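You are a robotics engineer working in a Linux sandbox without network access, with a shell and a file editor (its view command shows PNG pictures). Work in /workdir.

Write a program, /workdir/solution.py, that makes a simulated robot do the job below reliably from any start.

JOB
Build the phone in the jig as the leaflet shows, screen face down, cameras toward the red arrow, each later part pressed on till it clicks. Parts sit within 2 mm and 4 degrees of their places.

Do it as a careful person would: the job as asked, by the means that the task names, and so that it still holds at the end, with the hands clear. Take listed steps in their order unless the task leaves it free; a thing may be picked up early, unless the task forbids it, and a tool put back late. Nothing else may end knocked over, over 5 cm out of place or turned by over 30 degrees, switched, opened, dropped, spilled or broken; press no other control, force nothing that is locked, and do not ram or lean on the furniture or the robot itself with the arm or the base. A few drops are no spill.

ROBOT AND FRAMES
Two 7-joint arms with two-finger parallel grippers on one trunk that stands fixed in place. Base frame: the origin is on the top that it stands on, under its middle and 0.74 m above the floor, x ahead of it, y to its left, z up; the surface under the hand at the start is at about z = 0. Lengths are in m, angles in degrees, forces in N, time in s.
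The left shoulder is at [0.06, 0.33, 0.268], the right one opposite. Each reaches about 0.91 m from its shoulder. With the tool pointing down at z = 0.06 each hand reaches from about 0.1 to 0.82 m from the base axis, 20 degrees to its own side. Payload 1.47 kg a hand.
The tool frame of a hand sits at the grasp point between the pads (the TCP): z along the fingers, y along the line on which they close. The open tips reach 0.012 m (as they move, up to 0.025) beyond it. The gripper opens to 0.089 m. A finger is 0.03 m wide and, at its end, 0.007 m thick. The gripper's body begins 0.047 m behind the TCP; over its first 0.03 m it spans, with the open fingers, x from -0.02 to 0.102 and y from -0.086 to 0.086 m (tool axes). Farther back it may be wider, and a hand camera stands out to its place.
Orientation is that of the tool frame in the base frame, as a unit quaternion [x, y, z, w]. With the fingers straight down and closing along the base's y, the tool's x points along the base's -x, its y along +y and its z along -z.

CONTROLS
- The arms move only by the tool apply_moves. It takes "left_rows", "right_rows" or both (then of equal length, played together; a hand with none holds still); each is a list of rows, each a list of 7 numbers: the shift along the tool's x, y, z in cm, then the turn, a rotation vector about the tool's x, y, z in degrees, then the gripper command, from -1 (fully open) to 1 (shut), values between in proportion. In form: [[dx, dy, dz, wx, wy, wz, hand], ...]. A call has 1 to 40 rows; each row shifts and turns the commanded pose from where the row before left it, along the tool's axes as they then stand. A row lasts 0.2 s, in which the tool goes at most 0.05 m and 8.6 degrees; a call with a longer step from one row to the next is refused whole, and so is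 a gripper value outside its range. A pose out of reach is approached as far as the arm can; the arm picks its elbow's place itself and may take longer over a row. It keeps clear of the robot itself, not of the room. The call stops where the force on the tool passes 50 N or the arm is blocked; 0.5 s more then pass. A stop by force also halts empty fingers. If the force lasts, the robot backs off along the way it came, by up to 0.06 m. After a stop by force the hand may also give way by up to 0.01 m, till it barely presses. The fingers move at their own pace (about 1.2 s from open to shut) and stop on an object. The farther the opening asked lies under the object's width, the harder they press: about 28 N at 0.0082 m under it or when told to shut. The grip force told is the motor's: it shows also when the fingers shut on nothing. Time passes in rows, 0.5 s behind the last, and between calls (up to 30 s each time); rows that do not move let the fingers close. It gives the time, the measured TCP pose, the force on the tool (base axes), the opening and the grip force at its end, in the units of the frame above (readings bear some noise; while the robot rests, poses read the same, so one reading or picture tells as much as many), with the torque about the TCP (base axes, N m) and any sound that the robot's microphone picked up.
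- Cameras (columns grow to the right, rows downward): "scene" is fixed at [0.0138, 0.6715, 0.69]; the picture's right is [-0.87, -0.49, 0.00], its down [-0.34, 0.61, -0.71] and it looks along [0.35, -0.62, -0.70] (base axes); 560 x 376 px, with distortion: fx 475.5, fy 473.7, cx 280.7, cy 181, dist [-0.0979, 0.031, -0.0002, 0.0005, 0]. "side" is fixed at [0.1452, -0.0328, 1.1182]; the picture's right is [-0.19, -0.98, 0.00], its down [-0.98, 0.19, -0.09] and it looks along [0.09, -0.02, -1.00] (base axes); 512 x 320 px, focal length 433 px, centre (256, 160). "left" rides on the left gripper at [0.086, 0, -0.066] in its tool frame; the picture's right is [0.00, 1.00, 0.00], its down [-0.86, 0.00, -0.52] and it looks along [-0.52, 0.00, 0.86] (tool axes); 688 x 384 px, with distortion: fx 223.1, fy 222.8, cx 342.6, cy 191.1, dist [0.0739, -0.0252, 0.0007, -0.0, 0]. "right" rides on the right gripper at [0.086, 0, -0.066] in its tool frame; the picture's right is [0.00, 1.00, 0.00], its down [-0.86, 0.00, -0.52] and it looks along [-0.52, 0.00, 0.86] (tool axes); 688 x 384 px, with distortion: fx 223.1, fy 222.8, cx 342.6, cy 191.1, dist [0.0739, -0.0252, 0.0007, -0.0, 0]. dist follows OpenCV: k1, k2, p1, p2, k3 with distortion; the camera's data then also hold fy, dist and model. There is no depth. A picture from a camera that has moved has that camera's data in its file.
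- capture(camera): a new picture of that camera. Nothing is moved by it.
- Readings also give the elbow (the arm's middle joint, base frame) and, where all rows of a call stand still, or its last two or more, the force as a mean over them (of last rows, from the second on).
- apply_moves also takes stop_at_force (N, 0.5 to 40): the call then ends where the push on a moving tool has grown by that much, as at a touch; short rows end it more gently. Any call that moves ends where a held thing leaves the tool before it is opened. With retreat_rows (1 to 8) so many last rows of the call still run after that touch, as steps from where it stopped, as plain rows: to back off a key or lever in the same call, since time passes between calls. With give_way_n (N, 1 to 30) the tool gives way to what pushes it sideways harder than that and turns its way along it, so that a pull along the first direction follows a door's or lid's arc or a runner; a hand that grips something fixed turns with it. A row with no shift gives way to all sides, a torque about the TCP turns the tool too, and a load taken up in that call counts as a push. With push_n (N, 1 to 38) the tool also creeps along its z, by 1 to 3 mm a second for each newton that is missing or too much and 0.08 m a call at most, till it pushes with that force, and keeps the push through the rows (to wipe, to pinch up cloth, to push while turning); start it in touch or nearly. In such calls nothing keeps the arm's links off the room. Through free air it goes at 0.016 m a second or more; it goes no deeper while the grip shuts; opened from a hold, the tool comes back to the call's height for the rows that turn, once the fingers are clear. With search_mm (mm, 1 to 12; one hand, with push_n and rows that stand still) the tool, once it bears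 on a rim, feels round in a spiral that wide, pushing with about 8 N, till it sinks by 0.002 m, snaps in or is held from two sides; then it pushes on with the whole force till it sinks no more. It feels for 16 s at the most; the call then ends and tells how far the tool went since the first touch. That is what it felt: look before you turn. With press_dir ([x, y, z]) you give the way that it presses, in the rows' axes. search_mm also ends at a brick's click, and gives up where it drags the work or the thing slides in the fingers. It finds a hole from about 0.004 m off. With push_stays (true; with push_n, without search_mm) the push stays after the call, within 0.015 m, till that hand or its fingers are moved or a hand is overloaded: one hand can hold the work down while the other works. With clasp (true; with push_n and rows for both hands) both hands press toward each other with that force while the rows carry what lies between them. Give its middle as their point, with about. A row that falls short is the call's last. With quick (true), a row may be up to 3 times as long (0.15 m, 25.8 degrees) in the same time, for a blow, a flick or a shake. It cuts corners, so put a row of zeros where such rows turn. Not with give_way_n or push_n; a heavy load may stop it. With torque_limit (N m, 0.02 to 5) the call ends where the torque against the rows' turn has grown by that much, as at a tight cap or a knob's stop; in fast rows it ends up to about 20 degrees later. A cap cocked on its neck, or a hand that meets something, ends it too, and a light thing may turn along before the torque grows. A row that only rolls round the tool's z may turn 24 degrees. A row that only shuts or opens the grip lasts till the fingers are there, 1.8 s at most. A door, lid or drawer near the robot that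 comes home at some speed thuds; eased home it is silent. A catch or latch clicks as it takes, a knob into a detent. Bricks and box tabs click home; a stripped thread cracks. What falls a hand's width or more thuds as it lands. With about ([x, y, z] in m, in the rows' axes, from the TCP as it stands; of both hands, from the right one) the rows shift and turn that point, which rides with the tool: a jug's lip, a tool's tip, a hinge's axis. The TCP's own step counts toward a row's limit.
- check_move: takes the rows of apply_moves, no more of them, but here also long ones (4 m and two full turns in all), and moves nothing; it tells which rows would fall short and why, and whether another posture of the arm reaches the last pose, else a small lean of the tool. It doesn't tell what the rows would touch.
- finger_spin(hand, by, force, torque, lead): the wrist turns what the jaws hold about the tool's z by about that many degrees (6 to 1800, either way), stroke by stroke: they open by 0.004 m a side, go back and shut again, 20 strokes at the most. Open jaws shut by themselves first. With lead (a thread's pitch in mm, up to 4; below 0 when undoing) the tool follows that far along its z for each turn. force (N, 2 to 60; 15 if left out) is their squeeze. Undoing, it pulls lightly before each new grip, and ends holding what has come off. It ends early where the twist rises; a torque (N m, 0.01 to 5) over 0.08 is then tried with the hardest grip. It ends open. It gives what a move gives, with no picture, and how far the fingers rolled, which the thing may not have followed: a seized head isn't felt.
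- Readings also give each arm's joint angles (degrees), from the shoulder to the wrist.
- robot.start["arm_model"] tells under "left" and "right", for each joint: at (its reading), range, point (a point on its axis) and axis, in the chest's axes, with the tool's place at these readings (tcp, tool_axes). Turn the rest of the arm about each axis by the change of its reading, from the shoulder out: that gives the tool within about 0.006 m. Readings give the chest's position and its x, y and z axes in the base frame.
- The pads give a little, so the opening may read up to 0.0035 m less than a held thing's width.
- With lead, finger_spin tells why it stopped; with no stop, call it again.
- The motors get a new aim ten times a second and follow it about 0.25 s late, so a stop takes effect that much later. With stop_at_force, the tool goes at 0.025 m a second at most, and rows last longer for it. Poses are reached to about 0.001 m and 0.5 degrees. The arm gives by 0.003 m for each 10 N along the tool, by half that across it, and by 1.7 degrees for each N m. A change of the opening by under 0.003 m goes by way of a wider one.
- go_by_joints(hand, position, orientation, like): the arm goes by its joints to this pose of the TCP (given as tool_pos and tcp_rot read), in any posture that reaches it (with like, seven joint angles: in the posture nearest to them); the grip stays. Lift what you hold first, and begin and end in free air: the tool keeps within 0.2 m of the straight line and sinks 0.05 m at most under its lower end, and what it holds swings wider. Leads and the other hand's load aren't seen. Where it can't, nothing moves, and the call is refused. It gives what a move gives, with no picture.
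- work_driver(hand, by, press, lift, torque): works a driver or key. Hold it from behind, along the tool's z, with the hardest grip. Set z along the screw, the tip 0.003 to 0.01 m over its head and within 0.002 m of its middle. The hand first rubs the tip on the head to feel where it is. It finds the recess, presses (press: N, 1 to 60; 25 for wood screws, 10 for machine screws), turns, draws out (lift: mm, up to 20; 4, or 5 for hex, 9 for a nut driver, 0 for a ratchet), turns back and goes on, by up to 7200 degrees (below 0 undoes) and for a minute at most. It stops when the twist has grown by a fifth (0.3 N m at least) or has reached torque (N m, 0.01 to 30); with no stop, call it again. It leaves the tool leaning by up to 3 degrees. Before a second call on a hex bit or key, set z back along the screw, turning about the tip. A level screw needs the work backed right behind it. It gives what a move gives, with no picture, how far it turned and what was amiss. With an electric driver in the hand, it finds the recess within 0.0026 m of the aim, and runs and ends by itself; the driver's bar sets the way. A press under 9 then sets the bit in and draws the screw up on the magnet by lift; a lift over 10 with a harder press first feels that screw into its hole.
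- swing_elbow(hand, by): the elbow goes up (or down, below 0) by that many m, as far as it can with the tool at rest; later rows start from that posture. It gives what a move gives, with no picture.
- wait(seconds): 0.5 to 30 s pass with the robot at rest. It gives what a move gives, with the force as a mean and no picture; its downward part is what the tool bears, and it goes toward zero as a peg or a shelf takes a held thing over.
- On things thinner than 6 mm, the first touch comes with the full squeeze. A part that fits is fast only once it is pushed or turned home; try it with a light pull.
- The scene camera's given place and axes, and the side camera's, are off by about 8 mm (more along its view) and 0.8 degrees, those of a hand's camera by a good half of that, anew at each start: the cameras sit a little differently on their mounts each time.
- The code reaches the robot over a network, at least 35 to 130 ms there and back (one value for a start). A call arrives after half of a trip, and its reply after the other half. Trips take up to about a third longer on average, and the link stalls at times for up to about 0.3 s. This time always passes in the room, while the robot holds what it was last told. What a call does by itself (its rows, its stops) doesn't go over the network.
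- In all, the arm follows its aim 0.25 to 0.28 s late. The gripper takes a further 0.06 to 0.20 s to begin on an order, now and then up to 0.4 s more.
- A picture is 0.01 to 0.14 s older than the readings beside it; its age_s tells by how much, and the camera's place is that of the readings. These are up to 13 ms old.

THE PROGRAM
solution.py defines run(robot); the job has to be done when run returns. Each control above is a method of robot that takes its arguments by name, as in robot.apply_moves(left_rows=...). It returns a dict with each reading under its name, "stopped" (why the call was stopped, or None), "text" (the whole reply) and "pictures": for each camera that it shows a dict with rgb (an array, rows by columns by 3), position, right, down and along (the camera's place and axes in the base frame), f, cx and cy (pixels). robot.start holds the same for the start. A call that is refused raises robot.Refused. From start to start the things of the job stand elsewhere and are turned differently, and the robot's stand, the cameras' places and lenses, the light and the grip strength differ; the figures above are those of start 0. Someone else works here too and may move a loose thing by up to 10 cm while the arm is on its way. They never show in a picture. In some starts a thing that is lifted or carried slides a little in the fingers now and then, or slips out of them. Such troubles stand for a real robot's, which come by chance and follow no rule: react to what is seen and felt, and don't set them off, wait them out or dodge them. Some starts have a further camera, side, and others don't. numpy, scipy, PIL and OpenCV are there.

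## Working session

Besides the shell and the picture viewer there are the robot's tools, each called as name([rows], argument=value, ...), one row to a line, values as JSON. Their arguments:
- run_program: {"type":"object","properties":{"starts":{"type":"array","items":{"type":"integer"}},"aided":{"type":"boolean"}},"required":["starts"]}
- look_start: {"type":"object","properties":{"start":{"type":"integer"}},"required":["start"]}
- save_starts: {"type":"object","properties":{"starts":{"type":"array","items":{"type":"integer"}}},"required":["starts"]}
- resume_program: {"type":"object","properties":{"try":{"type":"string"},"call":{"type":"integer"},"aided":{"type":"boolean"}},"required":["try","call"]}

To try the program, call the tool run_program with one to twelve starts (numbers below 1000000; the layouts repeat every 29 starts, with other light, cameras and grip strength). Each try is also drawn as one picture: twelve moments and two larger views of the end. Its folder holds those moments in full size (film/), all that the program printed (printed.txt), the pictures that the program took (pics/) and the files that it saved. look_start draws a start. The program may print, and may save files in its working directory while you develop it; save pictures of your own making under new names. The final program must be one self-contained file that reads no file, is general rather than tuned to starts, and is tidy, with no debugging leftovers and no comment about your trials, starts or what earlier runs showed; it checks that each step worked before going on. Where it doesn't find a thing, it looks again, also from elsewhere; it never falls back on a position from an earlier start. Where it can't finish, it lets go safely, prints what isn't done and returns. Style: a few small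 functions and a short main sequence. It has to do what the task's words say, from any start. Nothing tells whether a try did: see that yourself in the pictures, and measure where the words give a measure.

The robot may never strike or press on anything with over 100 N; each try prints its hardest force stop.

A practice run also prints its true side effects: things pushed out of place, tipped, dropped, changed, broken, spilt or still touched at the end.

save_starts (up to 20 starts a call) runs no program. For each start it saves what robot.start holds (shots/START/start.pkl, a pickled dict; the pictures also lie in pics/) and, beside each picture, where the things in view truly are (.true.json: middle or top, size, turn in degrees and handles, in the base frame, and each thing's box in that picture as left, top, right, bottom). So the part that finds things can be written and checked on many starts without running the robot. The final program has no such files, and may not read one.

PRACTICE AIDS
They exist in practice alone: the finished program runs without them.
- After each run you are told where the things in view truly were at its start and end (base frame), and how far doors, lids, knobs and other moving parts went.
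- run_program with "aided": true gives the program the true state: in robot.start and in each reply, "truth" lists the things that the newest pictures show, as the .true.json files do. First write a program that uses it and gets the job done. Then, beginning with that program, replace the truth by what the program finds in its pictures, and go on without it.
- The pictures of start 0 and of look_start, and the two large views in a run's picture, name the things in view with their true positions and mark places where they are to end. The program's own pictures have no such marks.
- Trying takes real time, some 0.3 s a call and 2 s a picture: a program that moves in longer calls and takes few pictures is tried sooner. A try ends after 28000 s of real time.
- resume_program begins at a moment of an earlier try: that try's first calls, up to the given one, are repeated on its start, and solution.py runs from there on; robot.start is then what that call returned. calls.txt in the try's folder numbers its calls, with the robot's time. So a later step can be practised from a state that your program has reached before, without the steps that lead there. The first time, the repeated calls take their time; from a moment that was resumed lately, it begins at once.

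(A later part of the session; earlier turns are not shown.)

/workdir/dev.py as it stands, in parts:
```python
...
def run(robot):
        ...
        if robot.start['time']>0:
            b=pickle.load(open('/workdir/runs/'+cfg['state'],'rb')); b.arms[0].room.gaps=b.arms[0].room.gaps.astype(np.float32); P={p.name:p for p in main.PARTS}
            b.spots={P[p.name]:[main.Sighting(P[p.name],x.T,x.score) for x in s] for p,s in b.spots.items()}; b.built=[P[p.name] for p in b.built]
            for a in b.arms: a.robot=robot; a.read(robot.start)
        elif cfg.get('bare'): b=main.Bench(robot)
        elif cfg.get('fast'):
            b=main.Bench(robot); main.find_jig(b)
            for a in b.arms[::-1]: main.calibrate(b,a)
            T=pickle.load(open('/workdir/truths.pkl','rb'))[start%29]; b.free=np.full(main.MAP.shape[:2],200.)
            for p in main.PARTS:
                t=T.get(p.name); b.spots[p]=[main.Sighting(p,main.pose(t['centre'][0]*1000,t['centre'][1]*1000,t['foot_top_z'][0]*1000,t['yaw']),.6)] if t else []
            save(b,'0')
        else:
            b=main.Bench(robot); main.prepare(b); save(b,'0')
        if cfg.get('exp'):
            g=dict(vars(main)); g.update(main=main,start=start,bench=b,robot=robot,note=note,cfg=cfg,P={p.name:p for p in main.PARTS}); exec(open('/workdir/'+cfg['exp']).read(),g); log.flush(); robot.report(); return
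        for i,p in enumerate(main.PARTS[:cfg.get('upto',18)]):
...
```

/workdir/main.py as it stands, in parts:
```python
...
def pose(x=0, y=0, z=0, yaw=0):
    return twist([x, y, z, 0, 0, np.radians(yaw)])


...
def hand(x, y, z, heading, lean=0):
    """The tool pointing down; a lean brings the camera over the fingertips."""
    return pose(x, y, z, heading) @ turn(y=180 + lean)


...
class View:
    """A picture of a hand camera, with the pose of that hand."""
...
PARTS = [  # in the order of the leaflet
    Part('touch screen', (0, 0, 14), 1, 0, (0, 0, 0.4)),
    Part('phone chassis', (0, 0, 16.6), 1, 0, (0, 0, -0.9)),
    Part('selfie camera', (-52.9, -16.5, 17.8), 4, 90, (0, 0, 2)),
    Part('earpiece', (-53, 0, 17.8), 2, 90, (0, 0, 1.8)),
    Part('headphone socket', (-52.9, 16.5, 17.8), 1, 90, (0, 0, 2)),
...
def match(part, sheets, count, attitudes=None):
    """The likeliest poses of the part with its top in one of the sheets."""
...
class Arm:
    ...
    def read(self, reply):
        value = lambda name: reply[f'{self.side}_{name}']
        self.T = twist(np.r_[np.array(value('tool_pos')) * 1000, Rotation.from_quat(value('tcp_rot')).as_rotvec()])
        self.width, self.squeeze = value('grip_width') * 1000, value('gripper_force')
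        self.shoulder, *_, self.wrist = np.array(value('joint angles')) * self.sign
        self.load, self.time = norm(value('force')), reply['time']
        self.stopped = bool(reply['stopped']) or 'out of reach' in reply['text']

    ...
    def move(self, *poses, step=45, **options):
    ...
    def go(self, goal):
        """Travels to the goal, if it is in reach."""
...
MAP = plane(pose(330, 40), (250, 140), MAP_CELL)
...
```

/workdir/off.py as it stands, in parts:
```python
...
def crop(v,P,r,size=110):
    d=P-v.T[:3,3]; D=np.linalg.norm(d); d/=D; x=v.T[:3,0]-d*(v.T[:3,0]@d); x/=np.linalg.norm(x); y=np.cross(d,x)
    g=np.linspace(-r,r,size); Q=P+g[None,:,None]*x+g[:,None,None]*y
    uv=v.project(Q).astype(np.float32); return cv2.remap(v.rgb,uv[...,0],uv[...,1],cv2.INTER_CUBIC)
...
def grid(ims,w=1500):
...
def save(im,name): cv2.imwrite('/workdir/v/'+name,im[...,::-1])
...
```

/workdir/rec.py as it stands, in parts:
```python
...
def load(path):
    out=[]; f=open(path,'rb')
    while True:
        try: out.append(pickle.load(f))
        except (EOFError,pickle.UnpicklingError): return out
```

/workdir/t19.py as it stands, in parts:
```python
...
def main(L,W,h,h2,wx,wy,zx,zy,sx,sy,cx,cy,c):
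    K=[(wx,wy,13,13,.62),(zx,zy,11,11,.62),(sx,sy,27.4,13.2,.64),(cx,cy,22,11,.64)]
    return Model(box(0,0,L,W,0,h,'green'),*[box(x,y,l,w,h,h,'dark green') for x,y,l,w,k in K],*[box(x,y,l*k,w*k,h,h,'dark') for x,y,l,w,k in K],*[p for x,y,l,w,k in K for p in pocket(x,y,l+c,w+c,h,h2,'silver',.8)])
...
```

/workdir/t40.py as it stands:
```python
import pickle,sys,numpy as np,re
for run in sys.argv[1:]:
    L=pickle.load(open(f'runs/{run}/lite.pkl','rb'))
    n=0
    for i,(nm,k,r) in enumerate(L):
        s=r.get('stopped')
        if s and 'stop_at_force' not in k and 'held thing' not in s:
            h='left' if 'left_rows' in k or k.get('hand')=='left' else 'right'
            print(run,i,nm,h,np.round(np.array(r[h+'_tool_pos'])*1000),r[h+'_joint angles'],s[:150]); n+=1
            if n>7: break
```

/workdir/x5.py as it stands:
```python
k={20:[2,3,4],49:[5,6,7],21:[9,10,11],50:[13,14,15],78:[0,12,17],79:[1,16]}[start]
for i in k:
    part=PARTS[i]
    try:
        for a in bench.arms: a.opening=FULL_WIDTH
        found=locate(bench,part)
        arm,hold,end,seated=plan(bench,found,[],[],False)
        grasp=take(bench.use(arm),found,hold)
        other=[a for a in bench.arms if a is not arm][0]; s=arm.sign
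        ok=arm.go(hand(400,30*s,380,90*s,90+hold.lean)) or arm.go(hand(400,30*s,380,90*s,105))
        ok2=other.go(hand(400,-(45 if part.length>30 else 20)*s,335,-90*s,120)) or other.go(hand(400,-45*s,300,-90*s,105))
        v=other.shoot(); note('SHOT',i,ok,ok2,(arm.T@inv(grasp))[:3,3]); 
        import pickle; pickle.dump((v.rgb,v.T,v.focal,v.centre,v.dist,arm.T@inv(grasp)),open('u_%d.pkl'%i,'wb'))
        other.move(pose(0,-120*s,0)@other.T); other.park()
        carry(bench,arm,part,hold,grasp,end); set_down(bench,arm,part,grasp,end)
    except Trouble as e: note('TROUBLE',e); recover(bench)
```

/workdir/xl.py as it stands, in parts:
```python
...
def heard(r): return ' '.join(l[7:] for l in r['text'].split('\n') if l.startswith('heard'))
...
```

run_program(starts=[20,49,21,50,78,79], aided=true)

```text
start 20: the program ran to its end; ended at 108 s after 68 calls; force stops 0; side effects: none; picture: runs/030_start20/film.png
truly, at the start (base frame, m): touch screen middle [0.185, -0.167, 0.014], turned -79.0 degrees; phone chassis middle [0.273, -0.15, 0.015], turned -79.0 degrees; headphone socket middle [0.232, 0.348, 0.016], turned -86.0 degrees; earpiece middle [0.368, 0.083, 0.002], turned -49.0 degrees; selfie camera middle [0.594, 0.332, 0.002], turned 1.0 degrees; port board middle [0.296, 0.236, 0.015], turned -86.0 degrees; loudspeaker middle [0.197, 0.235, 0.002], turned -85.0 degrees; vibration motor middle [0.351, 0.275, 0.008], turned -1.0 degrees; mainboard middle [0.208, -0.282, 0.015], turned -79.0 degrees; wide camera middle [0.186, 0.086, 0.002], turned -48.0 degrees; zoom camera middle [0.43, 0.09, 0.002], turned -112.0 degrees; chip shield middle [0.352, 0.241, 0.015], turned -86.0 degrees; card reader middle [0.399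, 0.36, 0.015], turned -86.0 degrees; pouch battery middle [0.296, -0.265, 0.016], turned -79.0 degrees; board cover middle [0.414, -0.272, 0.007], turned -171.0 degrees; speaker cover middle [0.382, 0.026, 0.003], turned 151.0 degrees
truly, at the end (base frame, m): touch screen middle [0.185, -0.167, 0.014], turned -79.0 degrees; phone chassis middle [0.273, -0.15, 0.015], turned -79.0 degrees; headphone socket middle [0.232, 0.348, 0.016], turned -86.0 degrees; earpiece middle [0.368, 0.083, 0.002], turned -49.0 degrees; selfie camera middle [0.594, 0.332, 0.002], turned 1.0 degrees; port board middle [0.296, 0.236, 0.015], turned -86.0 degrees; loudspeaker middle [0.197, 0.235, 0.002], turned -85.0 degrees; vibration motor middle [0.351, 0.275, 0.008], turned -1.0 degrees; mainboard middle [0.208, -0.282, 0.015], turned -79.0 degrees; wide camera middle [0.186, 0.086, 0.002], turned -48.0 degrees; zoom camera middle [0.43, 0.09, 0.002], turned -112.0 degrees; chip shield middle [0.352, 0.241, 0.015], turned -86.0 degrees; card reader middle [0.399, 0.36, 0.015], turned -86.0 degrees; pouch battery middle [0.296, -0.265, 0.016], turned -79.0 degrees; board cover middle [0.414, -0.272, 0.007], turned -171.0 degrees; speaker cover middle [0.382, 0.026, 0.003], turned 151.0 degrees
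kages/numpy/_core/_methods.py", line 47, in _amin
    return umr_minimum(a, axis, None, out, keepdims, initial, where)
ValueError: zero-size array to reduction operation minimum which has no identity

{'check_move': (21, 10), 'apply_moves': (25, 64), 'go_by_joints': (4, 4), 'capture': (18, 26)} cpu 8 robot time 107.5
MB 259

start 49: the program ran to its end; ended at 170 s after 110 calls; force stops 1, the hardest at 61 N; side effects: none; picture: runs/030_start49/film.png
truly, at the start (base frame, m): touch screen middle [0.185, -0.167, 0.014], turned -79.0 degrees; phone chassis middle [0.273, -0.15, 0.015], turned -79.0 degrees; headphone socket middle [0.232, 0.348, 0.016], turned -86.0 degrees; earpiece middle [0.368, 0.083, 0.002], turned -49.0 degrees; selfie camera middle [0.594, 0.332, 0.002], turned 1.0 degrees; port board middle [0.296, 0.236, 0.015], turned -86.0 degrees; loudspeaker middle [0.197, 0.235, 0.002], turned -85.0 degrees; vibration motor middle [0.351, 0.275, 0.008], turned -1.0 degrees; mainboard middle [0.208, -0.282, 0.015], turned -79.0 degrees; wide camera middle [0.186, 0.086, 0.002], turned -48.0 degrees; zoom camera middle [0.43, 0.09, 0.002], turned -112.0 degrees; chip shield middle [0.352, 0.241, 0.015], turned -86.0 degrees; card reader middle [0.399, 0.36, 0.015], turned -86.0 degrees; pouch battery middle [0.296, -0.265, 0.016], turned -79.0 degrees; board cover middle [0.414, -0.272, 0.007], turned -171.0 degrees; speaker cover middle [0.382, 0.026, 0.003], turned 151.0 degrees
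truly, at the end (base frame, m): touch screen middle [0.185, -0.167, 0.014], turned -79.0 degrees; phone chassis middle [0.273, -0.15, 0.015], turned -79.0 degrees; headphone socket middle [0.232, 0.348, 0.016], turned -86.0 degrees; selfie camera middle [0.594, 0.332, 0.002], turned 1.0 degrees; port board middle [0.354, 0.179, 0.002], turned -89.0 degrees; loudspeaker middle [0.197, 0.235, 0.002], turned -85.0 degrees; vibration motor middle [0.314, 0.312, 0.008], turned -35.0 degrees; mainboard middle [0.208, -0.282, 0.015], turned -79.0 degrees; wide camera middle [0.186, 0.086, 0.002], turned -48.0 degrees; chip shield middle [0.352, 0.241, 0.015], turned -86.0 degrees; card reader middle [0.399, 0.36, 0.015], turned -86.0 degrees; pouch battery middle [0.296, -0.265, 0.016], turned -79.0 degrees; board cover middle [0.414, -0.272, 0.007], turned -171.0 degrees; speaker cover middle [0.382, 0.026, 0.003], turned 151.0 degrees; back shell middle [0.362, -0.132, 0.012], turned -79.0 degrees; camera bezel middle [0.404, 0.303, 0.015], turned -86.0 degrees
kages/numpy/_core/_methods.py", line 47, in _amin
    return umr_minimum(a, axis, None, out, keepdims, initial, where)
ValueError: zero-size array to reduction operation minimum which has no identity

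{'check_move': (31, 14), 'apply_moves': (52, 116), 'capture': (23, 31), 'go_by_joints': (4, 4)} cpu 10 robot time 170.1
MB 255

start 21: the program ran to its end; ended at 115 s after 71 calls; force stops 0; side effects: none; picture: runs/030_start21/film.png
truly, at the start (base frame, m): touch screen middle [0.211, -0.218, 0.014], turned -90.0 degrees; phone chassis middle [0.301, -0.217, 0.015], turned -90.0 degrees; headphone socket middle [0.247, 0.25, 0.016], turned -92.0 degrees; earpiece middle [0.269, 0.162, 0.008], turned 126.0 degrees; selfie camera middle [0.418, 0.152, 0.008], turned 96.0 degrees; port board middle [0.299, 0.132, 0.015], turned -92.0 degrees; loudspeaker middle [0.265, 0.318, 0.002], turned 99.0 degrees; mainboard middle [0.212, -0.335, 0.015], turned -90.0 degrees; wide camera middle [0.151, 0.206, 0.002], turned -138.0 degrees; zoom camera middle [0.451, 0.049, 0.002], turned -20.0 degrees; chip shield middle [0.355, 0.13, 0.015], turned -92.0 degrees; card reader middle [0.415, 0.244, 0.015], turned -92.0 degrees; pouch battery middle [0.302, -0.334, 0.016], turned -90.0 degrees; board cover middle [0.409, -0.293, 0.01], turned 152.0 degrees; speaker cover middle [0.354, 0.022, 0.003], turned 14.0 degrees; back shell middle [0.405, -0.089, 0.009], turned -85.0 degrees
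truly, at the end (base frame, m): touch screen middle [0.211, -0.218, 0.014], turned -90.0 degrees; phone chassis middle [0.301, -0.217, 0.015], turned -90.0 degrees; headphone socket middle [0.247, 0.25, 0.016], turned -92.0 degrees; earpiece middle [0.269, 0.162, 0.008], turned 126.0 degrees; port board middle [0.299, 0.132, 0.015], turned -92.0 degrees; loudspeaker middle [0.265, 0.318, 0.002], turned 99.0 degrees; vibration motor middle [0.178, 0.095, 0.002], turned -170.0 degrees; mainboard middle [0.212, -0.335, 0.015], turned -90.0 degrees; wide camera middle [0.151, 0.206, 0.002], turned -138.0 degrees; zoom camera middle [0.451, 0.049, 0.002], turned -20.0 degrees; chip shield middle [0.355, 0.13, 0.015], turned -92.0 degrees; card reader middle [0.415, 0.244, 0.015], turned -92.0 degrees; pouch battery middle [0.302, -0.334, 0.016], turned -90.0 degrees; board cover middle [0.409, -0.293, 0.01], turned 152.0 degrees; speaker cover middle [0.354, 0.022, 0.003], turned 14.0 degrees; back shell middle [0.405, -0.089, 0.009], turned -85.0 degrees
kages/numpy/_core/_methods.py", line 47, in _amin
    return umr_minimum(a, axis, None, out, keepdims, initial, where)
ValueError: zero-size array to reduction operation minimum which has no identity

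{'apply_moves': (26, 64), 'go_by_joints': (5, 5), 'check_move': (22, 11), 'capture': (18, 26)} cpu 7 robot time 114.8
MB 255

start 50: the program ran to its end; ended at 123 s after 75 calls; force stops 0; side effects: none; picture: runs/030_start50/film.png
truly, at the start (base frame, m): touch screen middle [0.211, -0.218, 0.014], turned -90.0 degrees; phone chassis middle [0.301, -0.217, 0.015], turned -90.0 degrees; headphone socket middle [0.247, 0.25, 0.016], turned -92.0 degrees; earpiece middle [0.269, 0.162, 0.008], turned 126.0 degrees; selfie camera middle [0.418, 0.152, 0.008], turned 96.0 degrees; port board middle [0.299, 0.132, 0.015], turned -92.0 degrees; loudspeaker middle [0.265, 0.318, 0.002], turned 99.0 degrees; vibration motor middle [0.178, 0.095, 0.002], turned -170.0 degrees; mainboard middle [0.212, -0.335, 0.015], turned -90.0 degrees; wide camera middle [0.151, 0.206, 0.002], turned -138.0 degrees; zoom camera middle [0.451, 0.049, 0.002], turned -20.0 degrees; chip shield middle [0.355, 0.13, 0.015], turned -92.0 degrees; card reader middle [0.415, 0.244, 0.015], turned -92.0 degrees; pouch battery middle [0.302, -0.334, 0.016], turned -90.0 degrees; board cover middle [0.409, -0.293, 0.01], turned 152.0 degrees; speaker cover middle [0.354, 0.022, 0.003], turned 14.0 degrees
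truly, at the end (base frame, m): touch screen middle [0.211, -0.218, 0.014], turned -90.0 degrees; phone chassis middle [0.301, -0.217, 0.015], turned -90.0 degrees; headphone socket middle [0.247, 0.25, 0.016], turned -92.0 degrees; earpiece middle [0.269, 0.162, 0.008], turned 126.0 degrees; port board middle [0.299, 0.132, 0.015], turned -92.0 degrees; loudspeaker middle [0.265, 0.318, 0.002], turned 99.0 degrees; vibration motor middle [0.178, 0.095, 0.002], turned -170.0 degrees; mainboard middle [0.212, -0.335, 0.015], turned -90.0 degrees; wide camera middle [0.151, 0.206, 0.002], turned -138.0 degrees; zoom camera middle [0.451, 0.049, 0.002], turned -20.0 degrees; chip shield middle [0.355, 0.13, 0.015], turned -92.0 degrees; card reader middle [0.415, 0.244, 0.015], turned -92.0 degrees; pouch battery middle [0.302, -0.334, 0.016], turned -90.0 degrees; board cover middle [0.409, -0.293, 0.01], turned 152.0 degrees; speaker cover middle [0.354, 0.022, 0.003], turned 14.0 degrees; back shell middle [0.405, -0.089, 0.009], turned -85.0 degrees
kages/numpy/_core/_methods.py", line 47, in _amin
    return umr_minimum(a, axis, None, out, keepdims, initial, where)
ValueError: zero-size array to reduction operation minimum which has no identity

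{'apply_moves': (28, 69), 'go_by_joints': (6, 7), 'check_move': (23, 10), 'capture': (18, 24)} cpu 8 robot time 122.7
MB 245

start 78: the program ran to its end; ended at 122 s after 76 calls; force stops 0; side effects: none; picture: runs/030_start78/film.png
truly, at the start (base frame, m): touch screen middle [0.185, -0.167, 0.014], turned -79.0 degrees; phone chassis middle [0.273, -0.15, 0.015], turned -79.0 degrees; headphone socket middle [0.232, 0.348, 0.016], turned -86.0 degrees; earpiece middle [0.368, 0.083, 0.002], turned -49.0 degrees; selfie camera middle [0.594, 0.333, 0.002], turned 1.0 degrees; port board middle [0.296, 0.237, 0.015], turned -86.0 degrees; loudspeaker middle [0.197, 0.235, 0.002], turned -85.0 degrees; vibration motor middle [0.35, 0.275, 0.008], turned -1.0 degrees; mainboard middle [0.208, -0.282, 0.015], turned -79.0 degrees; wide camera middle [0.186, 0.086, 0.002], turned -48.0 degrees; zoom camera middle [0.43, 0.09, 0.002], turned -112.0 degrees; chip shield middle [0.352, 0.241, 0.015], turned -86.0 degrees; card reader middle [0.399, 0.361, 0.015], turned -86.0 degrees; pouch battery middle [0.296, -0.264, 0.016], turned -79.0 degrees; board cover middle [0.414, -0.272, 0.007], turned -171.0 degrees; speaker cover middle [0.382, 0.026, 0.003], turned 151.0 degrees
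truly, at the end (base frame, m): touch screen middle [0.185, -0.167, 0.014], turned -79.0 degrees; phone chassis middle [0.273, -0.15, 0.015], turned -79.0 degrees; headphone socket middle [0.232, 0.348, 0.016], turned -86.0 degrees; earpiece middle [0.368, 0.083, 0.002], turned -49.0 degrees; selfie camera middle [0.594, 0.333, 0.002], turned 1.0 degrees; port board middle [0.296, 0.237, 0.015], turned -86.0 degrees; loudspeaker middle [0.197, 0.235, 0.002], turned -85.0 degrees; vibration motor middle [0.35, 0.275, 0.008], turned -1.0 degrees; mainboard middle [0.208, -0.282, 0.015], turned -79.0 degrees; wide camera middle [0.186, 0.086, 0.002], turned -48.0 degrees; zoom camera middle [0.43, 0.09, 0.002], turned -112.0 degrees; chip shield middle [0.352, 0.241, 0.015], turned -86.0 degrees; card reader middle [0.399, 0.361, 0.015], turned -86.0 degrees; pouch battery middle [0.296, -0.264, 0.016], turned -79.0 degrees; board cover middle [0.414, -0.272, 0.007], turned -171.0 degrees; speaker cover middle [0.382, 0.026, 0.003], turned 151.0 degrees
kages/numpy/_core/_methods.py", line 47, in _amin
    return umr_minimum(a, axis, None, out, keepdims, initial, where)
ValueError: zero-size array to reduction operation minimum which has no identity

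{'check_move': (23, 9), 'apply_moves': (29, 72), 'go_by_joints': (6, 8), 'capture': (18, 23)} cpu 8 robot time 122.2
MB 250

start 79: the program ran to its end; ended at 118 s after 76 calls; force stops 0; side effects: none; picture: runs/030_start79/film.png
truly, at the start (base frame, m): touch screen middle [0.211, -0.218, 0.014], turned -90.0 degrees; phone chassis middle [0.301, -0.217, 0.015], turned -90.0 degrees; headphone socket middle [0.247, 0.25, 0.016], turned -92.0 degrees; earpiece middle [0.269, 0.162, 0.008], turned 126.0 degrees; selfie camera middle [0.418, 0.152, 0.008], turned 96.0 degrees; port board middle [0.299, 0.132, 0.015], turned -92.0 degrees; loudspeaker middle [0.265, 0.318, 0.002], turned 99.0 degrees; mainboard middle [0.212, -0.335, 0.015], turned -90.0 degrees; wide camera middle [0.151, 0.206, 0.002], turned -138.0 degrees; zoom camera middle [0.451, 0.049, 0.002], turned -20.0 degrees; chip shield middle [0.355, 0.13, 0.015], turned -92.0 degrees; card reader middle [0.415, 0.244, 0.015], turned -92.0 degrees; pouch battery middle [0.302, -0.334, 0.016], turned -90.0 degrees; board cover middle [0.409, -0.293, 0.01], turned 152.0 degrees; speaker cover middle [0.354, 0.022, 0.003], turned 14.0 degrees; back shell middle [0.405, -0.089, 0.009], turned -85.0 degrees
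truly, at the end (base frame, m): touch screen middle [0.211, -0.218, 0.014], turned -90.0 degrees; phone chassis middle [0.301, -0.217, 0.015], turned -90.0 degrees; port board middle [0.299, 0.132, 0.015], turned -92.0 degrees; loudspeaker middle [0.265, 0.318, 0.002], turned 99.0 degrees; vibration motor middle [0.178, 0.095, 0.002], turned -170.0 degrees; mainboard middle [0.212, -0.335, 0.015], turned -90.0 degrees; wide camera middle [0.151, 0.206, 0.002], turned -138.0 degrees; chip shield middle [0.355, 0.13, 0.015], turned -92.0 degrees; card reader middle [0.415, 0.244, 0.015], turned -92.0 degrees; pouch battery middle [0.302, -0.334, 0.016], turned -90.0 degrees; board cover middle [0.409, -0.293, 0.01], turned 152.0 degrees; speaker cover middle [0.354, 0.022, 0.003], turned 14.0 degrees; back shell middle [0.405, -0.089, 0.009], turned -85.0 degrees; camera bezel middle [0.413, 0.186, 0.015], turned -92.0 degrees; large parts board middle [0.301, -0.257, 0.007], turned -90.0 degrees; battery cover middle [0.263, 0.68, 0.029], turned -90.0 degrees
kages/numpy/_core/_methods.py", line 47, in _amin
    return umr_minimum(a, axis, None, out, keepdims, initial, where)
ValueError: zero-size array to reduction operation minimum which has no identity

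{'apply_moves': (28, 67), 'go_by_joints': (6, 6), 'check_move': (24, 11), 'capture': (18, 24)} cpu 8 robot time 118.2
MB 268
```

```bash
cd /workdir; cut -c1-130 runs/030_start49/log.txt | sed -n 5,22p; grep -n -i 'stop' runs/030_start49/calls.txt | cut -c1-200 | head -5; python - <<'E'
import rec,numpy as np
R=rec.load('runs/030_start49/rec.pkl')
for i,(n,k,r) in enumerate(R):
    if 76<i<98: print(i,n,[x for x in k][:1],np.round(np.array(r.get('left_tool_pos',[0]))*1000),np.round(np.array(r.get('right_tool_pos',[0]))*1000),(r.get('stopped') or '')[:90], r['text'][:130] if n=='check_move' else '')
E
```

```text
58/16 calibrated left 5 [262.8 79.7 0.0] -90.10 [-2.7 3.3 0.8] 0.60 [0.83 0.85 0.92 0.83 0.86]
58/16 == saved 0 cpu 7
64/18 examined port board 2 0.63 [296.1 236.3 15.0] -85.91 0.00 False T[296 236  15] y-86.0 t0 z[13 18]
65/18 plan port board left 12.44 lean 18 0 0 headings 94.09 90.00 False 0
68/19 before grip 0.61 0.58 [296.1 236.3 14.9] T[296 236  15] y-86.0 t0 z[13 18]
72/19 gripped [-0.1 -0.2 0.1] 8.80 16.20
83/20 SHOT 5 True True [400.1 -1.0 369.0]
86/20 straightened right -1.87 True
97/20 set down [-1.5 -0.6 -0.3]
101/20 straightened left 29.42 True
107/22 examined vibration motor 2 0.47 [350.5 274.7 8.3] 27.93 0.00 False T[351 275   8] y-1.0 t0 z[ 6 10]
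110/23 examined vibration motor 3 0.19 [350.5 274.6 8.2] 26.64 0.00 False T[314 312   8] y-35.0 t0 z[ 6 10]
110/23 near 0 [] []
110/23 FAILED
Traceback (most recent call last):
  File "/workdir/dev.py", line 35, in run
    g=dict(vars(main)); g.update(main=main,start=start,bench=b,robot=robot,note=note,cfg=cfg,P={p.name:p for p in main.PARTS}); ex
                                                                                                                                ~~
77 apply_moves ['right_rows'] [411.  53. 384.] [380. -52. 334.] stopped in row 24 (left hand): the force on the tool passed its limit at 61 N (the reading 
78 check_move ['right_rows'] [0] [0]  every row is in reach
79 apply_moves ['right_rows'] [412.  53. 384.] [403. -49. 300.]  
80 apply_moves ['right_rows'] [412.  53. 384.] [402. -49. 300.]  
81 apply_moves ['right_rows'] [412.  53. 384.] [402. -49. 300.]  
82 apply_moves ['right_rows'] [412.  53. 384.] [401. -46. 300.]  
83 capture ['camera'] [0] [0]  
84 apply_moves ['right_rows'] [412.  53. 385.] [ 402. -169.  300.]  
85 apply_moves ['right_rows'] [412.  53. 385.] [ 372. -171.  300.]  
86 go_by_joints ['hand'] [412.  53. 384.] [ 370. -168.  299.]  
87 check_move ['right_rows'] [0] [0]  every row is in reach
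88 apply_moves ['right_rows'] [412.  53. 384.] [ 229. -694.  320.]  
89 check_move ['left_rows'] [0] [0]  every row is in reach
90 apply_moves ['left_rows'] [368. 180.  47.] [ 229. -694.  320.]  
91 apply_moves ['left_rows'] [368. 180.  47.] [ 229. -694.  320.]  
92 apply_moves ['left_rows'] [368. 180.  47.] [ 229. -694.  320.]  
93 apply_moves ['left_rows'] [360. 173.  47.] [ 229. -694.  320.]  
94 apply_moves ['left_rows'] [357. 171.  47.] [ 229. -694.  320.]  
95 apply_moves ['left_rows'] [355. 168.  47.] [ 229. -694.  320.]  
96 apply_moves ['left_rows'] [355. 168.  36.] [ 229. -694.  320.]  
97 apply_moves ['left_rows'] [354. 169.  30.] [ 229. -694.  320.] stopped in row 5 (left hand): the force on the tool changed by as much as was asked; the c 
```

```bash
cd /workdir; python - <<'E'
from ed import sub
s=open('dev.py').read().replace("b.free=np.full(main.MAP.shape[:2],200.)","b.free=np.full(main.MAP.shape[:2],200.); b.free[0,0]=0"); open('dev.py','w').write(s)
s=open('x5.py').read().replace("ok2=other.go(hand(400,-(45 if part.length>30 else 20)*s,335,-90*s,120)) or other.go(hand(400,-45*s,300,-90*s,105))","ok2=other.go(hand(400,-220*s,335,-90*s,120)); other.move(pose(0,(170 if part.length>30 else 190)*s,0)@other.aim)").replace("49:[5,6,7]","49:[7,17]").replace("78:[0,12,17]","78:[12,6]").replace("79:[1,16]","79:[0,1,16]").replace("pose(0,-120*s,0)","pose(0,-180*s,0)"); open('x5.py','w').write(s)
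E
cat ed.py
```

```text
def sub(f,*pairs):
    f='/workdir/src/'+f if '/' not in f else f
    s=open(f).read()
    for a,b in zip(pairs[::2],pairs[1::2]):
        assert a in s,(f,a); s=s.replace(a,b)
    open(f,'w').write(s)
def block(f,start,end,new):
    f='/workdir/src/'+f; s=open(f).read(); a=s.index(start); b=s.index(end,a+1) if end else len(s)
    open(f,'w').write(s[:a]+new+s[b:])
```

run_program(starts=[20,49,21,50,78,79], aided=true)

```text
start 20: the program ran to its end; ended at 273 s after 159 calls; force stops 0; side effects: none; picture: runs/031_start20/film.png
truly, at the start (base frame, m): touch screen middle [0.185, -0.167, 0.014], turned -79.0 degrees; phone chassis middle [0.273, -0.15, 0.015], turned -79.0 degrees; headphone socket middle [0.232, 0.348, 0.016], turned -86.0 degrees; earpiece middle [0.368, 0.083, 0.002], turned -49.0 degrees; selfie camera middle [0.594, 0.332, 0.002], turned 1.0 degrees; port board middle [0.296, 0.236, 0.015], turned -86.0 degrees; loudspeaker middle [0.197, 0.235, 0.002], turned -85.0 degrees; vibration motor middle [0.351, 0.275, 0.008], turned -1.0 degrees; mainboard middle [0.208, -0.282, 0.015], turned -79.0 degrees; wide camera middle [0.186, 0.086, 0.002], turned -48.0 degrees; zoom camera middle [0.43, 0.09, 0.002], turned -112.0 degrees; chip shield middle [0.352, 0.241, 0.015], turned -86.0 degrees; card reader middle [0.399, 0.36, 0.015], turned -86.0 degrees; pouch battery middle [0.296, -0.265, 0.016], turned -79.0 degrees; board cover middle [0.414, -0.272, 0.007], turned -171.0 degrees; speaker cover middle [0.382, 0.026, 0.003], turned 151.0 degrees
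truly, at the end (base frame, m): touch screen middle [0.185, -0.167, 0.014], turned -79.0 degrees; phone chassis middle [0.273, -0.15, 0.015], turned -79.0 degrees; headphone socket middle [0.38, 0.412, 0.003], turned -85.0 degrees; earpiece middle [0.315, 0.121, 0.006], turned -90.0 degrees; port board middle [0.297, 0.236, 0.015], turned -86.0 degrees; loudspeaker middle [0.197, 0.235, 0.002], turned -85.0 degrees; vibration motor middle [0.351, 0.274, 0.008], turned -1.0 degrees; mainboard middle [0.208, -0.282, 0.015], turned -79.0 degrees; wide camera middle [0.186, 0.086, 0.002], turned -48.0 degrees; zoom camera middle [0.43, 0.09, 0.002], turned -112.0 degrees; chip shield middle [0.352, 0.24, 0.015], turned -86.0 degrees; card reader middle [0.4, 0.36, 0.015], turned -86.0 degrees; pouch battery middle [0.296, -0.265, 0.016], turned -79.0 degrees; board cover middle [0.414, -0.272, 0.007], turned -171.0 degrees; speaker cover middle [0.382, 0.026, 0.003], turned 151.0 degrees; back shell middle [0.362, -0.132, 0.012], turned -79.0 degrees
{'check_move': (40, 18), 'apply_moves': (82, 182), 'go_by_joints': (10, 14), 'capture': (27, 37)} cpu 13 robot time 273.0

start 49: the program ran to its end; ended at 235 s after 136 calls; force stops 0; side effects: none; picture: runs/031_start49/film.png
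truly, at the start (base frame, m): touch screen middle [0.185, -0.167, 0.014], turned -79.0 degrees; phone chassis middle [0.273, -0.15, 0.015], turned -79.0 degrees; headphone socket middle [0.232, 0.348, 0.016], turned -86.0 degrees; earpiece middle [0.368, 0.083, 0.002], turned -49.0 degrees; selfie camera middle [0.594, 0.332, 0.002], turned 1.0 degrees; port board middle [0.296, 0.236, 0.015], turned -86.0 degrees; loudspeaker middle [0.197, 0.235, 0.002], turned -85.0 degrees; vibration motor middle [0.351, 0.275, 0.008], turned -1.0 degrees; mainboard middle [0.208, -0.282, 0.015], turned -79.0 degrees; wide camera middle [0.186, 0.086, 0.002], turned -48.0 degrees; zoom camera middle [0.43, 0.09, 0.002], turned -112.0 degrees; chip shield middle [0.352, 0.241, 0.015], turned -86.0 degrees; card reader middle [0.399, 0.36, 0.015], turned -86.0 degrees; pouch battery middle [0.296, -0.265, 0.016], turned -79.0 degrees; board cover middle [0.414, -0.272, 0.007], turned -171.0 degrees; speaker cover middle [0.382, 0.026, 0.003], turned 151.0 degrees
truly, at the end (base frame, m): touch screen middle [0.185, -0.167, 0.014], turned -79.0 degrees; phone chassis middle [0.273, -0.15, 0.015], turned -79.0 degrees; headphone socket middle [0.232, 0.348, 0.016], turned -86.0 degrees; selfie camera middle [0.594, 0.332, 0.002], turned 1.0 degrees; port board middle [0.296, 0.236, 0.015], turned -86.0 degrees; loudspeaker middle [0.275, 0.079, 0.016], turned -90.0 degrees; vibration motor middle [0.351, 0.275, 0.008], turned -1.0 degrees; mainboard middle [0.208, -0.282, 0.015], turned -79.0 degrees; wide camera middle [0.186, 0.086, 0.002], turned -48.0 degrees; chip shield middle [0.352, 0.241, 0.015], turned -86.0 degrees; card reader middle [0.399, 0.36, 0.015], turned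 -86.0 degrees; pouch battery middle [0.296, -0.265, 0.016], turned -79.0 degrees; board cover middle [0.414, -0.272, 0.007], turned -171.0 degrees; speaker cover middle [0.382, 0.026, 0.003], turned 151.0 degrees; back shell middle [0.362, -0.132, 0.012], turned -79.0 degrees; camera bezel middle [0.404, 0.295, 0.015], turned -90.0 degrees
{'check_move': (37, 19), 'apply_moves': (68, 155), 'capture': (24, 32), 'go_by_joints': (7, 9)} cpu 11 robot time 234.6

start 21: the program ran to its end; ended at 353 s after 193 calls; force stops 0; side effects: none; picture: runs/031_start21/film.png
truly, at the start (base frame, m): touch screen middle [0.211, -0.218, 0.014], turned -90.0 degrees; phone chassis middle [0.301, -0.217, 0.015], turned -90.0 degrees; headphone socket middle [0.247, 0.25, 0.016], turned -92.0 degrees; earpiece middle [0.269, 0.162, 0.008], turned 126.0 degrees; selfie camera middle [0.418, 0.152, 0.008], turned 96.0 degrees; port board middle [0.299, 0.132, 0.015], turned -92.0 degrees; loudspeaker middle [0.265, 0.318, 0.002], turned 99.0 degrees; mainboard middle [0.212, -0.335, 0.015], turned -90.0 degrees; wide camera middle [0.151, 0.206, 0.002], turned -138.0 degrees; zoom camera middle [0.451, 0.049, 0.002], turned -20.0 degrees; chip shield middle [0.355, 0.13, 0.015], turned -92.0 degrees; card reader middle [0.415, 0.244, 0.015], turned -92.0 degrees; pouch battery middle [0.302, -0.334, 0.016], turned -90.0 degrees; board cover middle [0.409, -0.293, 0.01], turned 152.0 degrees; speaker cover middle [0.354, 0.022, 0.003], turned 14.0 degrees; back shell middle [0.405, -0.089, 0.009], turned -85.0 degrees
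truly, at the end (base frame, m): touch screen middle [0.211, -0.218, 0.014], turned -90.0 degrees; phone chassis middle [0.301, -0.217, 0.015], turned -90.0 degrees; headphone socket middle [0.247, 0.25, 0.016], turned -92.0 degrees; earpiece middle [0.269, 0.162, 0.008], turned 126.0 degrees; selfie camera middle [0.418, 0.152, 0.008], turned 96.0 degrees; port board middle [0.299, 0.132, 0.015], turned -92.0 degrees; loudspeaker middle [0.265, 0.318, 0.002], turned 99.0 degrees; vibration motor middle [0.178, 0.095, 0.002], turned -170.0 degrees; mainboard middle [0.212, -0.335, 0.015], turned -90.0 degrees; wide camera middle [0.25, 0.061, 0.008], turned -90.0 degrees; zoom camera middle [0.354, 0.184, 0.015], turned 0.0 degrees; chip shield middle [0.355, 0.13, 0.015], turned -92.0 degrees; card reader middle [0.38, 0.25, 0.008], turned 90.0 degrees; pouch battery middle [0.302, -0.334, 0.016], turned -90.0 degrees; board cover middle [0.409, -0.293, 0.01], turned 152.0 degrees; speaker cover middle [0.354, 0.022, 0.003], turned 14.0 degrees
{'apply_moves': (94, 234), 'go_by_joints': (12, 16), 'check_move': (59, 37), 'capture': (28, 37)} cpu 11 robot time 353.1

start 50: the program ran to its end; ended at 337 s after 185 calls; force stops 0; side effects: none; picture: runs/031_start50/film.png
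truly, at the start (base frame, m): touch screen middle [0.211, -0.218, 0.014], turned -90.0 degrees; phone chassis middle [0.301, -0.217, 0.015], turned -90.0 degrees; headphone socket middle [0.247, 0.25, 0.016], turned -92.0 degrees; earpiece middle [0.269, 0.162, 0.008], turned 126.0 degrees; selfie camera middle [0.418, 0.152, 0.008], turned 96.0 degrees; port board middle [0.299, 0.132, 0.015], turned -92.0 degrees; loudspeaker middle [0.265, 0.318, 0.002], turned 99.0 degrees; vibration motor middle [0.178, 0.095, 0.002], turned -170.0 degrees; mainboard middle [0.212, -0.335, 0.015], turned -90.0 degrees; wide camera middle [0.151, 0.206, 0.002], turned -138.0 degrees; zoom camera middle [0.451, 0.049, 0.002], turned -20.0 degrees; chip shield middle [0.355, 0.13, 0.015], turned -92.0 degrees; card reader middle [0.415, 0.244, 0.015], turned -92.0 degrees; pouch battery middle [0.302, -0.334, 0.016], turned -90.0 degrees; board cover middle [0.409, -0.293, 0.01], turned 152.0 degrees; speaker cover middle [0.354, 0.022, 0.003], turned 14.0 degrees
truly, at the end (base frame, m): touch screen middle [0.211, -0.218, 0.014], turned -90.0 degrees; phone chassis middle [0.301, -0.217, 0.015], turned -90.0 degrees; headphone socket middle [0.247, 0.25, 0.016], turned -92.0 degrees; earpiece middle [0.269, 0.162, 0.008], turned 126.0 degrees; port board middle [0.299, 0.132, 0.015], turned -92.0 degrees; loudspeaker middle [0.265, 0.318, 0.002], turned 99.0 degrees; mainboard middle [0.212, -0.335, 0.015], turned -90.0 degrees; wide camera middle [0.151, 0.206, 0.002], turned -138.0 degrees; zoom camera middle [0.451, 0.049, 0.002], turned -20.0 degrees; chip shield middle [0.355, 0.13, 0.015], turned -92.0 degrees; card reader middle [0.415, 0.244, 0.015], turned -92.0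 degrees; pouch battery middle [0.384, -0.375, 0.007], turned -91.0 degrees; board cover middle [0.4, -0.29, 0.01], turned -135.0 degrees; speaker cover middle [0.26, 0.065, 0.009], turned 90.0 degrees; back shell middle [0.405, -0.089, 0.009], turned -85.0 degrees; camera bezel middle [0.413, 0.186, 0.015], turned -92.0 degrees
{'apply_moves': (98, 241), 'go_by_joints': (10, 12), 'check_move': (49, 24), 'capture': (28, 34)} cpu 15 robot time 337.4

start 78: the program ran to its end; ended at 228 s after 139 calls; force stops 0; side effects: none; picture: runs/031_start78/film.png
truly, at the start (base frame, m): touch screen middle [0.185, -0.167, 0.014], turned -79.0 degrees; phone chassis middle [0.273, -0.15, 0.015], turned -79.0 degrees; headphone socket middle [0.232, 0.348, 0.016], turned -86.0 degrees; earpiece middle [0.368, 0.083, 0.002], turned -49.0 degrees; selfie camera middle [0.594, 0.333, 0.002], turned 1.0 degrees; port board middle [0.296, 0.237, 0.015], turned -86.0 degrees; loudspeaker middle [0.197, 0.235, 0.002], turned -85.0 degrees; vibration motor middle [0.35, 0.275, 0.008], turned -1.0 degrees; mainboard middle [0.208, -0.282, 0.015], turned -79.0 degrees; wide camera middle [0.186, 0.086, 0.002], turned -48.0 degrees; zoom camera middle [0.43, 0.09, 0.002], turned -112.0 degrees; chip shield middle [0.352, 0.241, 0.015], turned -86.0 degrees; card reader middle [0.399, 0.361, 0.015], turned -86.0 degrees; pouch battery middle [0.296, -0.264, 0.016], turned -79.0 degrees; board cover middle [0.414, -0.272, 0.007], turned -171.0 degrees; speaker cover middle [0.382, 0.026, 0.003], turned 151.0 degrees
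truly, at the end (base frame, m): touch screen middle [0.185, -0.167, 0.014], turned -79.0 degrees; phone chassis middle [0.273, -0.15, 0.015], turned -79.0 degrees; headphone socket middle [0.232, 0.348, 0.016], turned -86.0 degrees; selfie camera middle [0.594, 0.333, 0.002], turned 1.0 degrees; port board middle [0.296, 0.237, 0.015], turned -86.0 degrees; loudspeaker middle [0.197, 0.235, 0.002], turned -85.0 degrees; vibration motor middle [0.349, 0.275, 0.008], turned -166.0 degrees; mainboard middle [0.208, -0.282, 0.015], turned -79.0 degrees; wide camera middle [0.186, 0.086, 0.002], turned -48.0 degrees; chip shield middle [0.37, 0.224, 0.008], turned -90.0 degrees; card reader middle [0.399, 0.361, 0.015], turned -86.0 degrees; pouch battery middle [0.296, -0.264, 0.016], turned -79.0 degrees; board cover middle [0.414, -0.272, 0.007], turned -171.0 degrees; speaker cover middle [0.382, 0.026, 0.003], turned 151.0 degrees; back shell middle [0.362, -0.132, 0.012], turned -79.0 degrees; camera bezel middle [0.404, 0.303, 0.015], turned -86.0 degrees
{'check_move': (37, 16), 'apply_moves': (69, 161), 'go_by_joints': (9, 10), 'capture': (24, 31)} cpu 10 robot time 228.1

start 79: the program ran to its end; ended at 333 s after 185 calls; force stops 0; side effects: none; picture: runs/031_start79/film.png
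truly, at the start (base frame, m): touch screen middle [0.211, -0.218, 0.014], turned -90.0 degrees; phone chassis middle [0.301, -0.217, 0.015], turned -90.0 degrees; headphone socket middle [0.247, 0.25, 0.016], turned -92.0 degrees; earpiece middle [0.269, 0.162, 0.008], turned 126.0 degrees; selfie camera middle [0.418, 0.152, 0.008], turned 96.0 degrees; port board middle [0.299, 0.132, 0.015], turned -92.0 degrees; loudspeaker middle [0.265, 0.318, 0.002], turned 99.0 degrees; mainboard middle [0.212, -0.335, 0.015], turned -90.0 degrees; wide camera middle [0.151, 0.206, 0.002], turned -138.0 degrees; zoom camera middle [0.451, 0.049, 0.002], turned -20.0 degrees; chip shield middle [0.355, 0.13, 0.015], turned -92.0 degrees; card reader middle [0.415, 0.244, 0.015], turned -92.0 degrees; pouch battery middle [0.302, -0.334, 0.016], turned -90.0 degrees; board cover middle [0.409, -0.293, 0.01], turned 152.0 degrees; speaker cover middle [0.354, 0.022, 0.003], turned 14.0 degrees; back shell middle [0.405, -0.089, 0.009], turned -85.0 degrees
truly, at the end (base frame, m): touch screen middle [0.245, -0.06, 0.019], turned -90.0 degrees; phone chassis middle [0.311, -0.214, 0.015], turned -90.0 degrees; port board middle [0.299, 0.132, 0.015], turned -92.0 degrees; loudspeaker middle [0.265, 0.318, 0.002], turned 99.0 degrees; mainboard middle [0.212, -0.335, 0.015], turned -90.0 degrees; wide camera middle [0.151, 0.206, 0.002], turned -138.0 degrees; zoom camera middle [0.451, 0.049, 0.002], turned -20.0 degrees; chip shield middle [0.355, 0.13, 0.015], turned -92.0 degrees; card reader middle [0.415, 0.244, 0.015], turned -92.0 degrees; pouch battery middle [0.302, -0.334, 0.016], turned -90.0 degrees; board cover middle [0.409, -0.293, 0.01], turned 152.0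 degrees; speaker cover middle [0.354, 0.022, 0.003], turned 14.0 degrees; back shell middle [0.404, -0.09, 0.009], turned -54.0 degrees; camera bezel middle [0.413, 0.186, 0.015], turned -92.0 degrees; large parts board middle [0.301, -0.257, 0.007], turned -90.0 degrees; leaflet middle [0.596, -0.008, 0.133], turned -88.0 degrees
{'apply_moves': (100, 241), 'go_by_joints': (11, 12), 'check_move': (46, 20), 'capture': (28, 36)} cpu 19 robot time 332.5
```

```bash
cd /workdir; cat > t50.py <<'E'
from off import *
ims=[]
for f in sorted(glob.glob('runs/03[01]_*/u_*.pkl'),key=lambda f:int(f.split('_')[-1][:-4])):
    i=int(f.split('_')[-1][:-4]); rgb,T,fo,c,d,P=pickle.load(open(f,'rb'))
    v=View.__new__(View); v.rgb,v.focal,v.centre,v.dist,v.tool=rgb,fo,c,d,T
    class A: mount=np.eye(4)
    v.arm=A
    im=crop(v,P[:3,3],PARTS[i].length*0.6+9,190).copy(); cv2.putText(im,PARTS[i].name,(3,14),0,.5,(255,255,0)); ims.append(im)
save(grid(ims,1180),'a.png')
E
python t50.py; grep -h -E 'TROUBLE|SHOT' runs/031_*/log.txt | cut -c1-60 | tr '\n' '|'; grep -A8 'examined back' runs/031_start79/log.txt | cut -c1-140
```

```text
76/19 TROUBLE the fingers met something|108/23 SHOT 3 True True [400.0 0.2 372.8]|145/27 SHOT 4 True True [400.5 4.9 398.5]|89/20 SHOT 9 True True [399.6 -5.0 397.0]|142/24 SHOT 10 True True [400.0 1.3 379.9]|181/28 SHOT 11 True True [399.9 -0.6 380.2]|85/20 SHOT 7 True True [399.7 -0.5 380.3]|122/24 SHOT 17 True True [399.1 0.1 379.0]|95/20 SHOT 13 True True [399.9 -1.8 378.6]|134/24 SHOT 14 True True [400.4 -0.5 378.2]|171/28 SHOT 15 True True [398.1 0.6 371.8]|91/20 SHOT 12 True True [400.1 -2.0 378.4]|128/24 SHOT 6 True True [400.1 -0.7 380.1]|94/20 SHOT 0 True True [399.9 -3.7 377.7]|135/24 SHOT 1 True True [399.6 -5.5 377.1]|173/28 SHOT 16 True True [400.3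 -1.2 391.1]|155/26 examined back shell 2 0.86 [405.6 -88.4 8.8] -85.00 3.43 False T[405 -89   9] y-85.0 t3 z[ 0 17]
157/26 straightened right 4.75 True
158/26 plan back shell right 17.54 lean 60 0 15 headings 109.99 135.00 False 0
161/27 before grip 0.69 1.01 [405.4 -88.4 9.0] T[405 -89   9] y-85.0 t3 z[ 0 17]
165/27 gripped [-0.4 -0.1 1.5] 60.80 20.90
173/28 SHOT 16 True True [400.3 -1.2 391.1]
176/28 straightened left 1.49 True
183/28 set down [-0.6 0.3 4.7]
```

View /workdir/v/a.png

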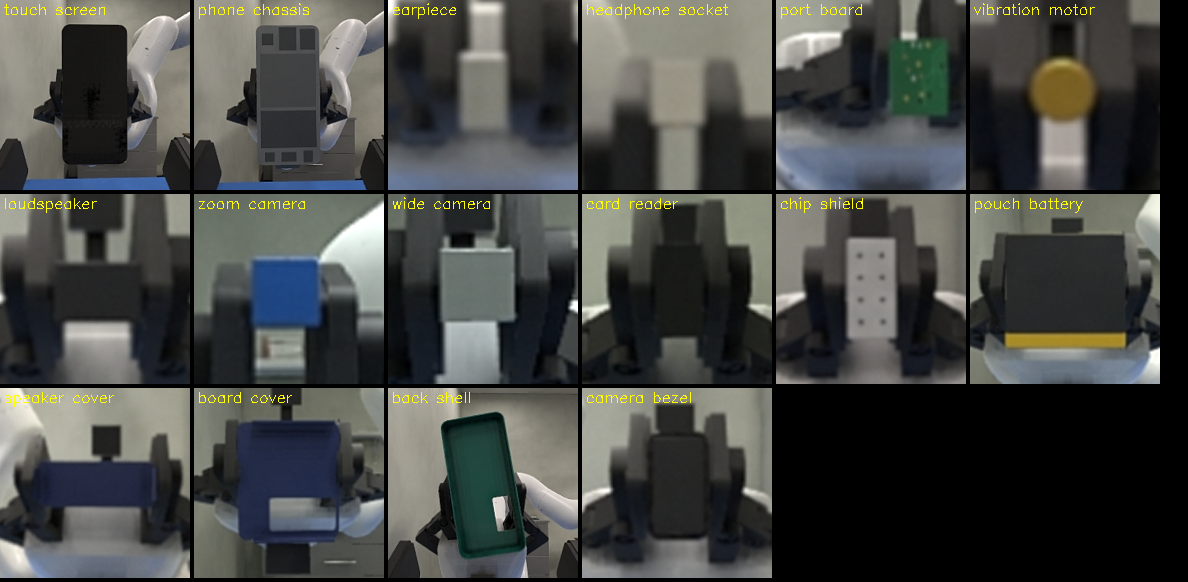

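```bash
cd /workdir; cat > t51.py <<'E'
import glob,re,pickle,collections,sys
C=collections.defaultdict(list); N=collections.Counter()
for run in sorted(glob.glob(sys.argv[1])):
    R=pickle.load(open(run+'/lite.pkl','rb')); L=open(run+'/log.txt').read().split('\n'); name=None
    h=lambda i:''.join(w[0] for w in re.findall('snap|pop',' '.join(re.findall('^heard.*',R[i][2]['text'],re.M))))
    for j,l in enumerate(L):
        m=re.match(r'(\d+)/\d+ plan (.*) (left|right)',l)
        if m: name=m.group(2)
        m=re.match(r'(\d+)/\d+ touch \[(.*)\]',l)
        if m:
            N[name]+=1; s=''
            for l2 in L[j:j+8]:
                m2=re.match(r'(\d+)/\d+ (touch|push|search|pressed|press)[a-z \d]* \[(.*?)\]',l2)
                if not m2: break
                s+='%s%s%s '%(m2.group(2)[:2],m2.group(3).split()[2],h(int(m2.group(1))).upper())
            if 'se' in s or 'pr' in s: C[name].append(run[-2:]+':'+s)
for n in N: print(n,N[n],' | '.join(C[n]))
E
python t51.py 'runs/029_*'; python t40.py runs/029_start36 runs/029_start51 2>&1 | grep -i limit | cut -c1-260
```

```text
touch screen 11 30:to2.9 se0.3  | 35:to0.8 se-0.1  | 41:to0.9 se0.8  | 45:to0.9 se-0.2  | 48:to3.5 se-0.2  | 55:to0.9 se0.7 
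phone chassis 11 29:to0.9 pu0.5 se0.7 pr1.1 pr0.8 pr0.6S  | 30:to1.4 pu1.3 se0.9S  | 35:to1.4 pu1.2 se0.6 pr1.1 pr0.0S  | 36:to1.6 pu1.3 se0.8S  | 38:to1.0 pu0.5 se0.9 pr1.0 pr-0.1S  | 41:to1.1 pu0.8 se0.6 pr1.2 pr-0.3S  | 43:to1.5 pu1.2 se1.5 pr1.2 pr-0.3S  | 48:to1.3 pu0.9 se0.6S  | 51:to1.5 pu1.2 se0.3S 
selfie camera 11 29:to1.9 pu1.7 se0.4SP pr0.7S  | 38:to1.8 pu1.6 se0.1S 
earpiece 10 
headphone socket 11 36:to0.9 pu0.5 se-0.6SP pr1.2 pr0.0S 
port board 11 38:to1.5 pu1.3 se-0.5S 
vibration motor 10 30:to0.3 pu-0.0 pr1.9 pr1.5 pr1.6  | 48:to-0.1 pu-0.3 pr0.9S  | 55:to-0.3 pu-0.6 pr-0.1 pr-0.4 pr-0.7 
loudspeaker 11 30:to6.0P pu5.7 se3.6S pr2.4 pr2.2 pr2.1 pr5.2 pr5.1  | 38:to1.9 pu1.4 se-0.0S 
mainboard 11 29:to0.8 pu0.3 se0.6  | 36:to0.7 pu0.3 se0.7 pr0.9S  | 38:to2.4 pu1.9 se2.2 pr1.8 pr1.6 pr1.5  | 38:to1.9 pu1.2 se0.2 pr1.3 pr1.0 pr0.9  | 38:to1.0 pu0.6 se0.7 pr1.4 pr1.2 pr1.2 
zoom camera 7 36:to1.5SP pr0.6S  | 41:to1.4 pu0.6S pr0.7S 
wide camera 8 
card reader 8 
pouch battery 8 29:to1.6 pu1.4 se0.1S  | 41:to1.6 pu0.8 se0.3S pr0.4S 
speaker cover 8 45:to1.6 pu1.2 se0.5S 
board cover 8 36:to0.2S pr0.3 pr0.2 pr0.2 pr0.0S 
back shell 8 29:to7.7 pu7.2 se1.6 pr1.3 pr0.5S  | 36:to8.4 pu7.7 se1.4S  | 41:to4.4 pu1.1 se-0.2SP pr0.0 pr-0.2 pr-0.3 pr0.2 pr0.1  | 43:to1.1 pu0.8 se-0.0S  | 45:to0.7 pu0.0 pr0.8S 
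camera bezel 7 48:to-0.2 pu-0.4 pr0.5S 
```

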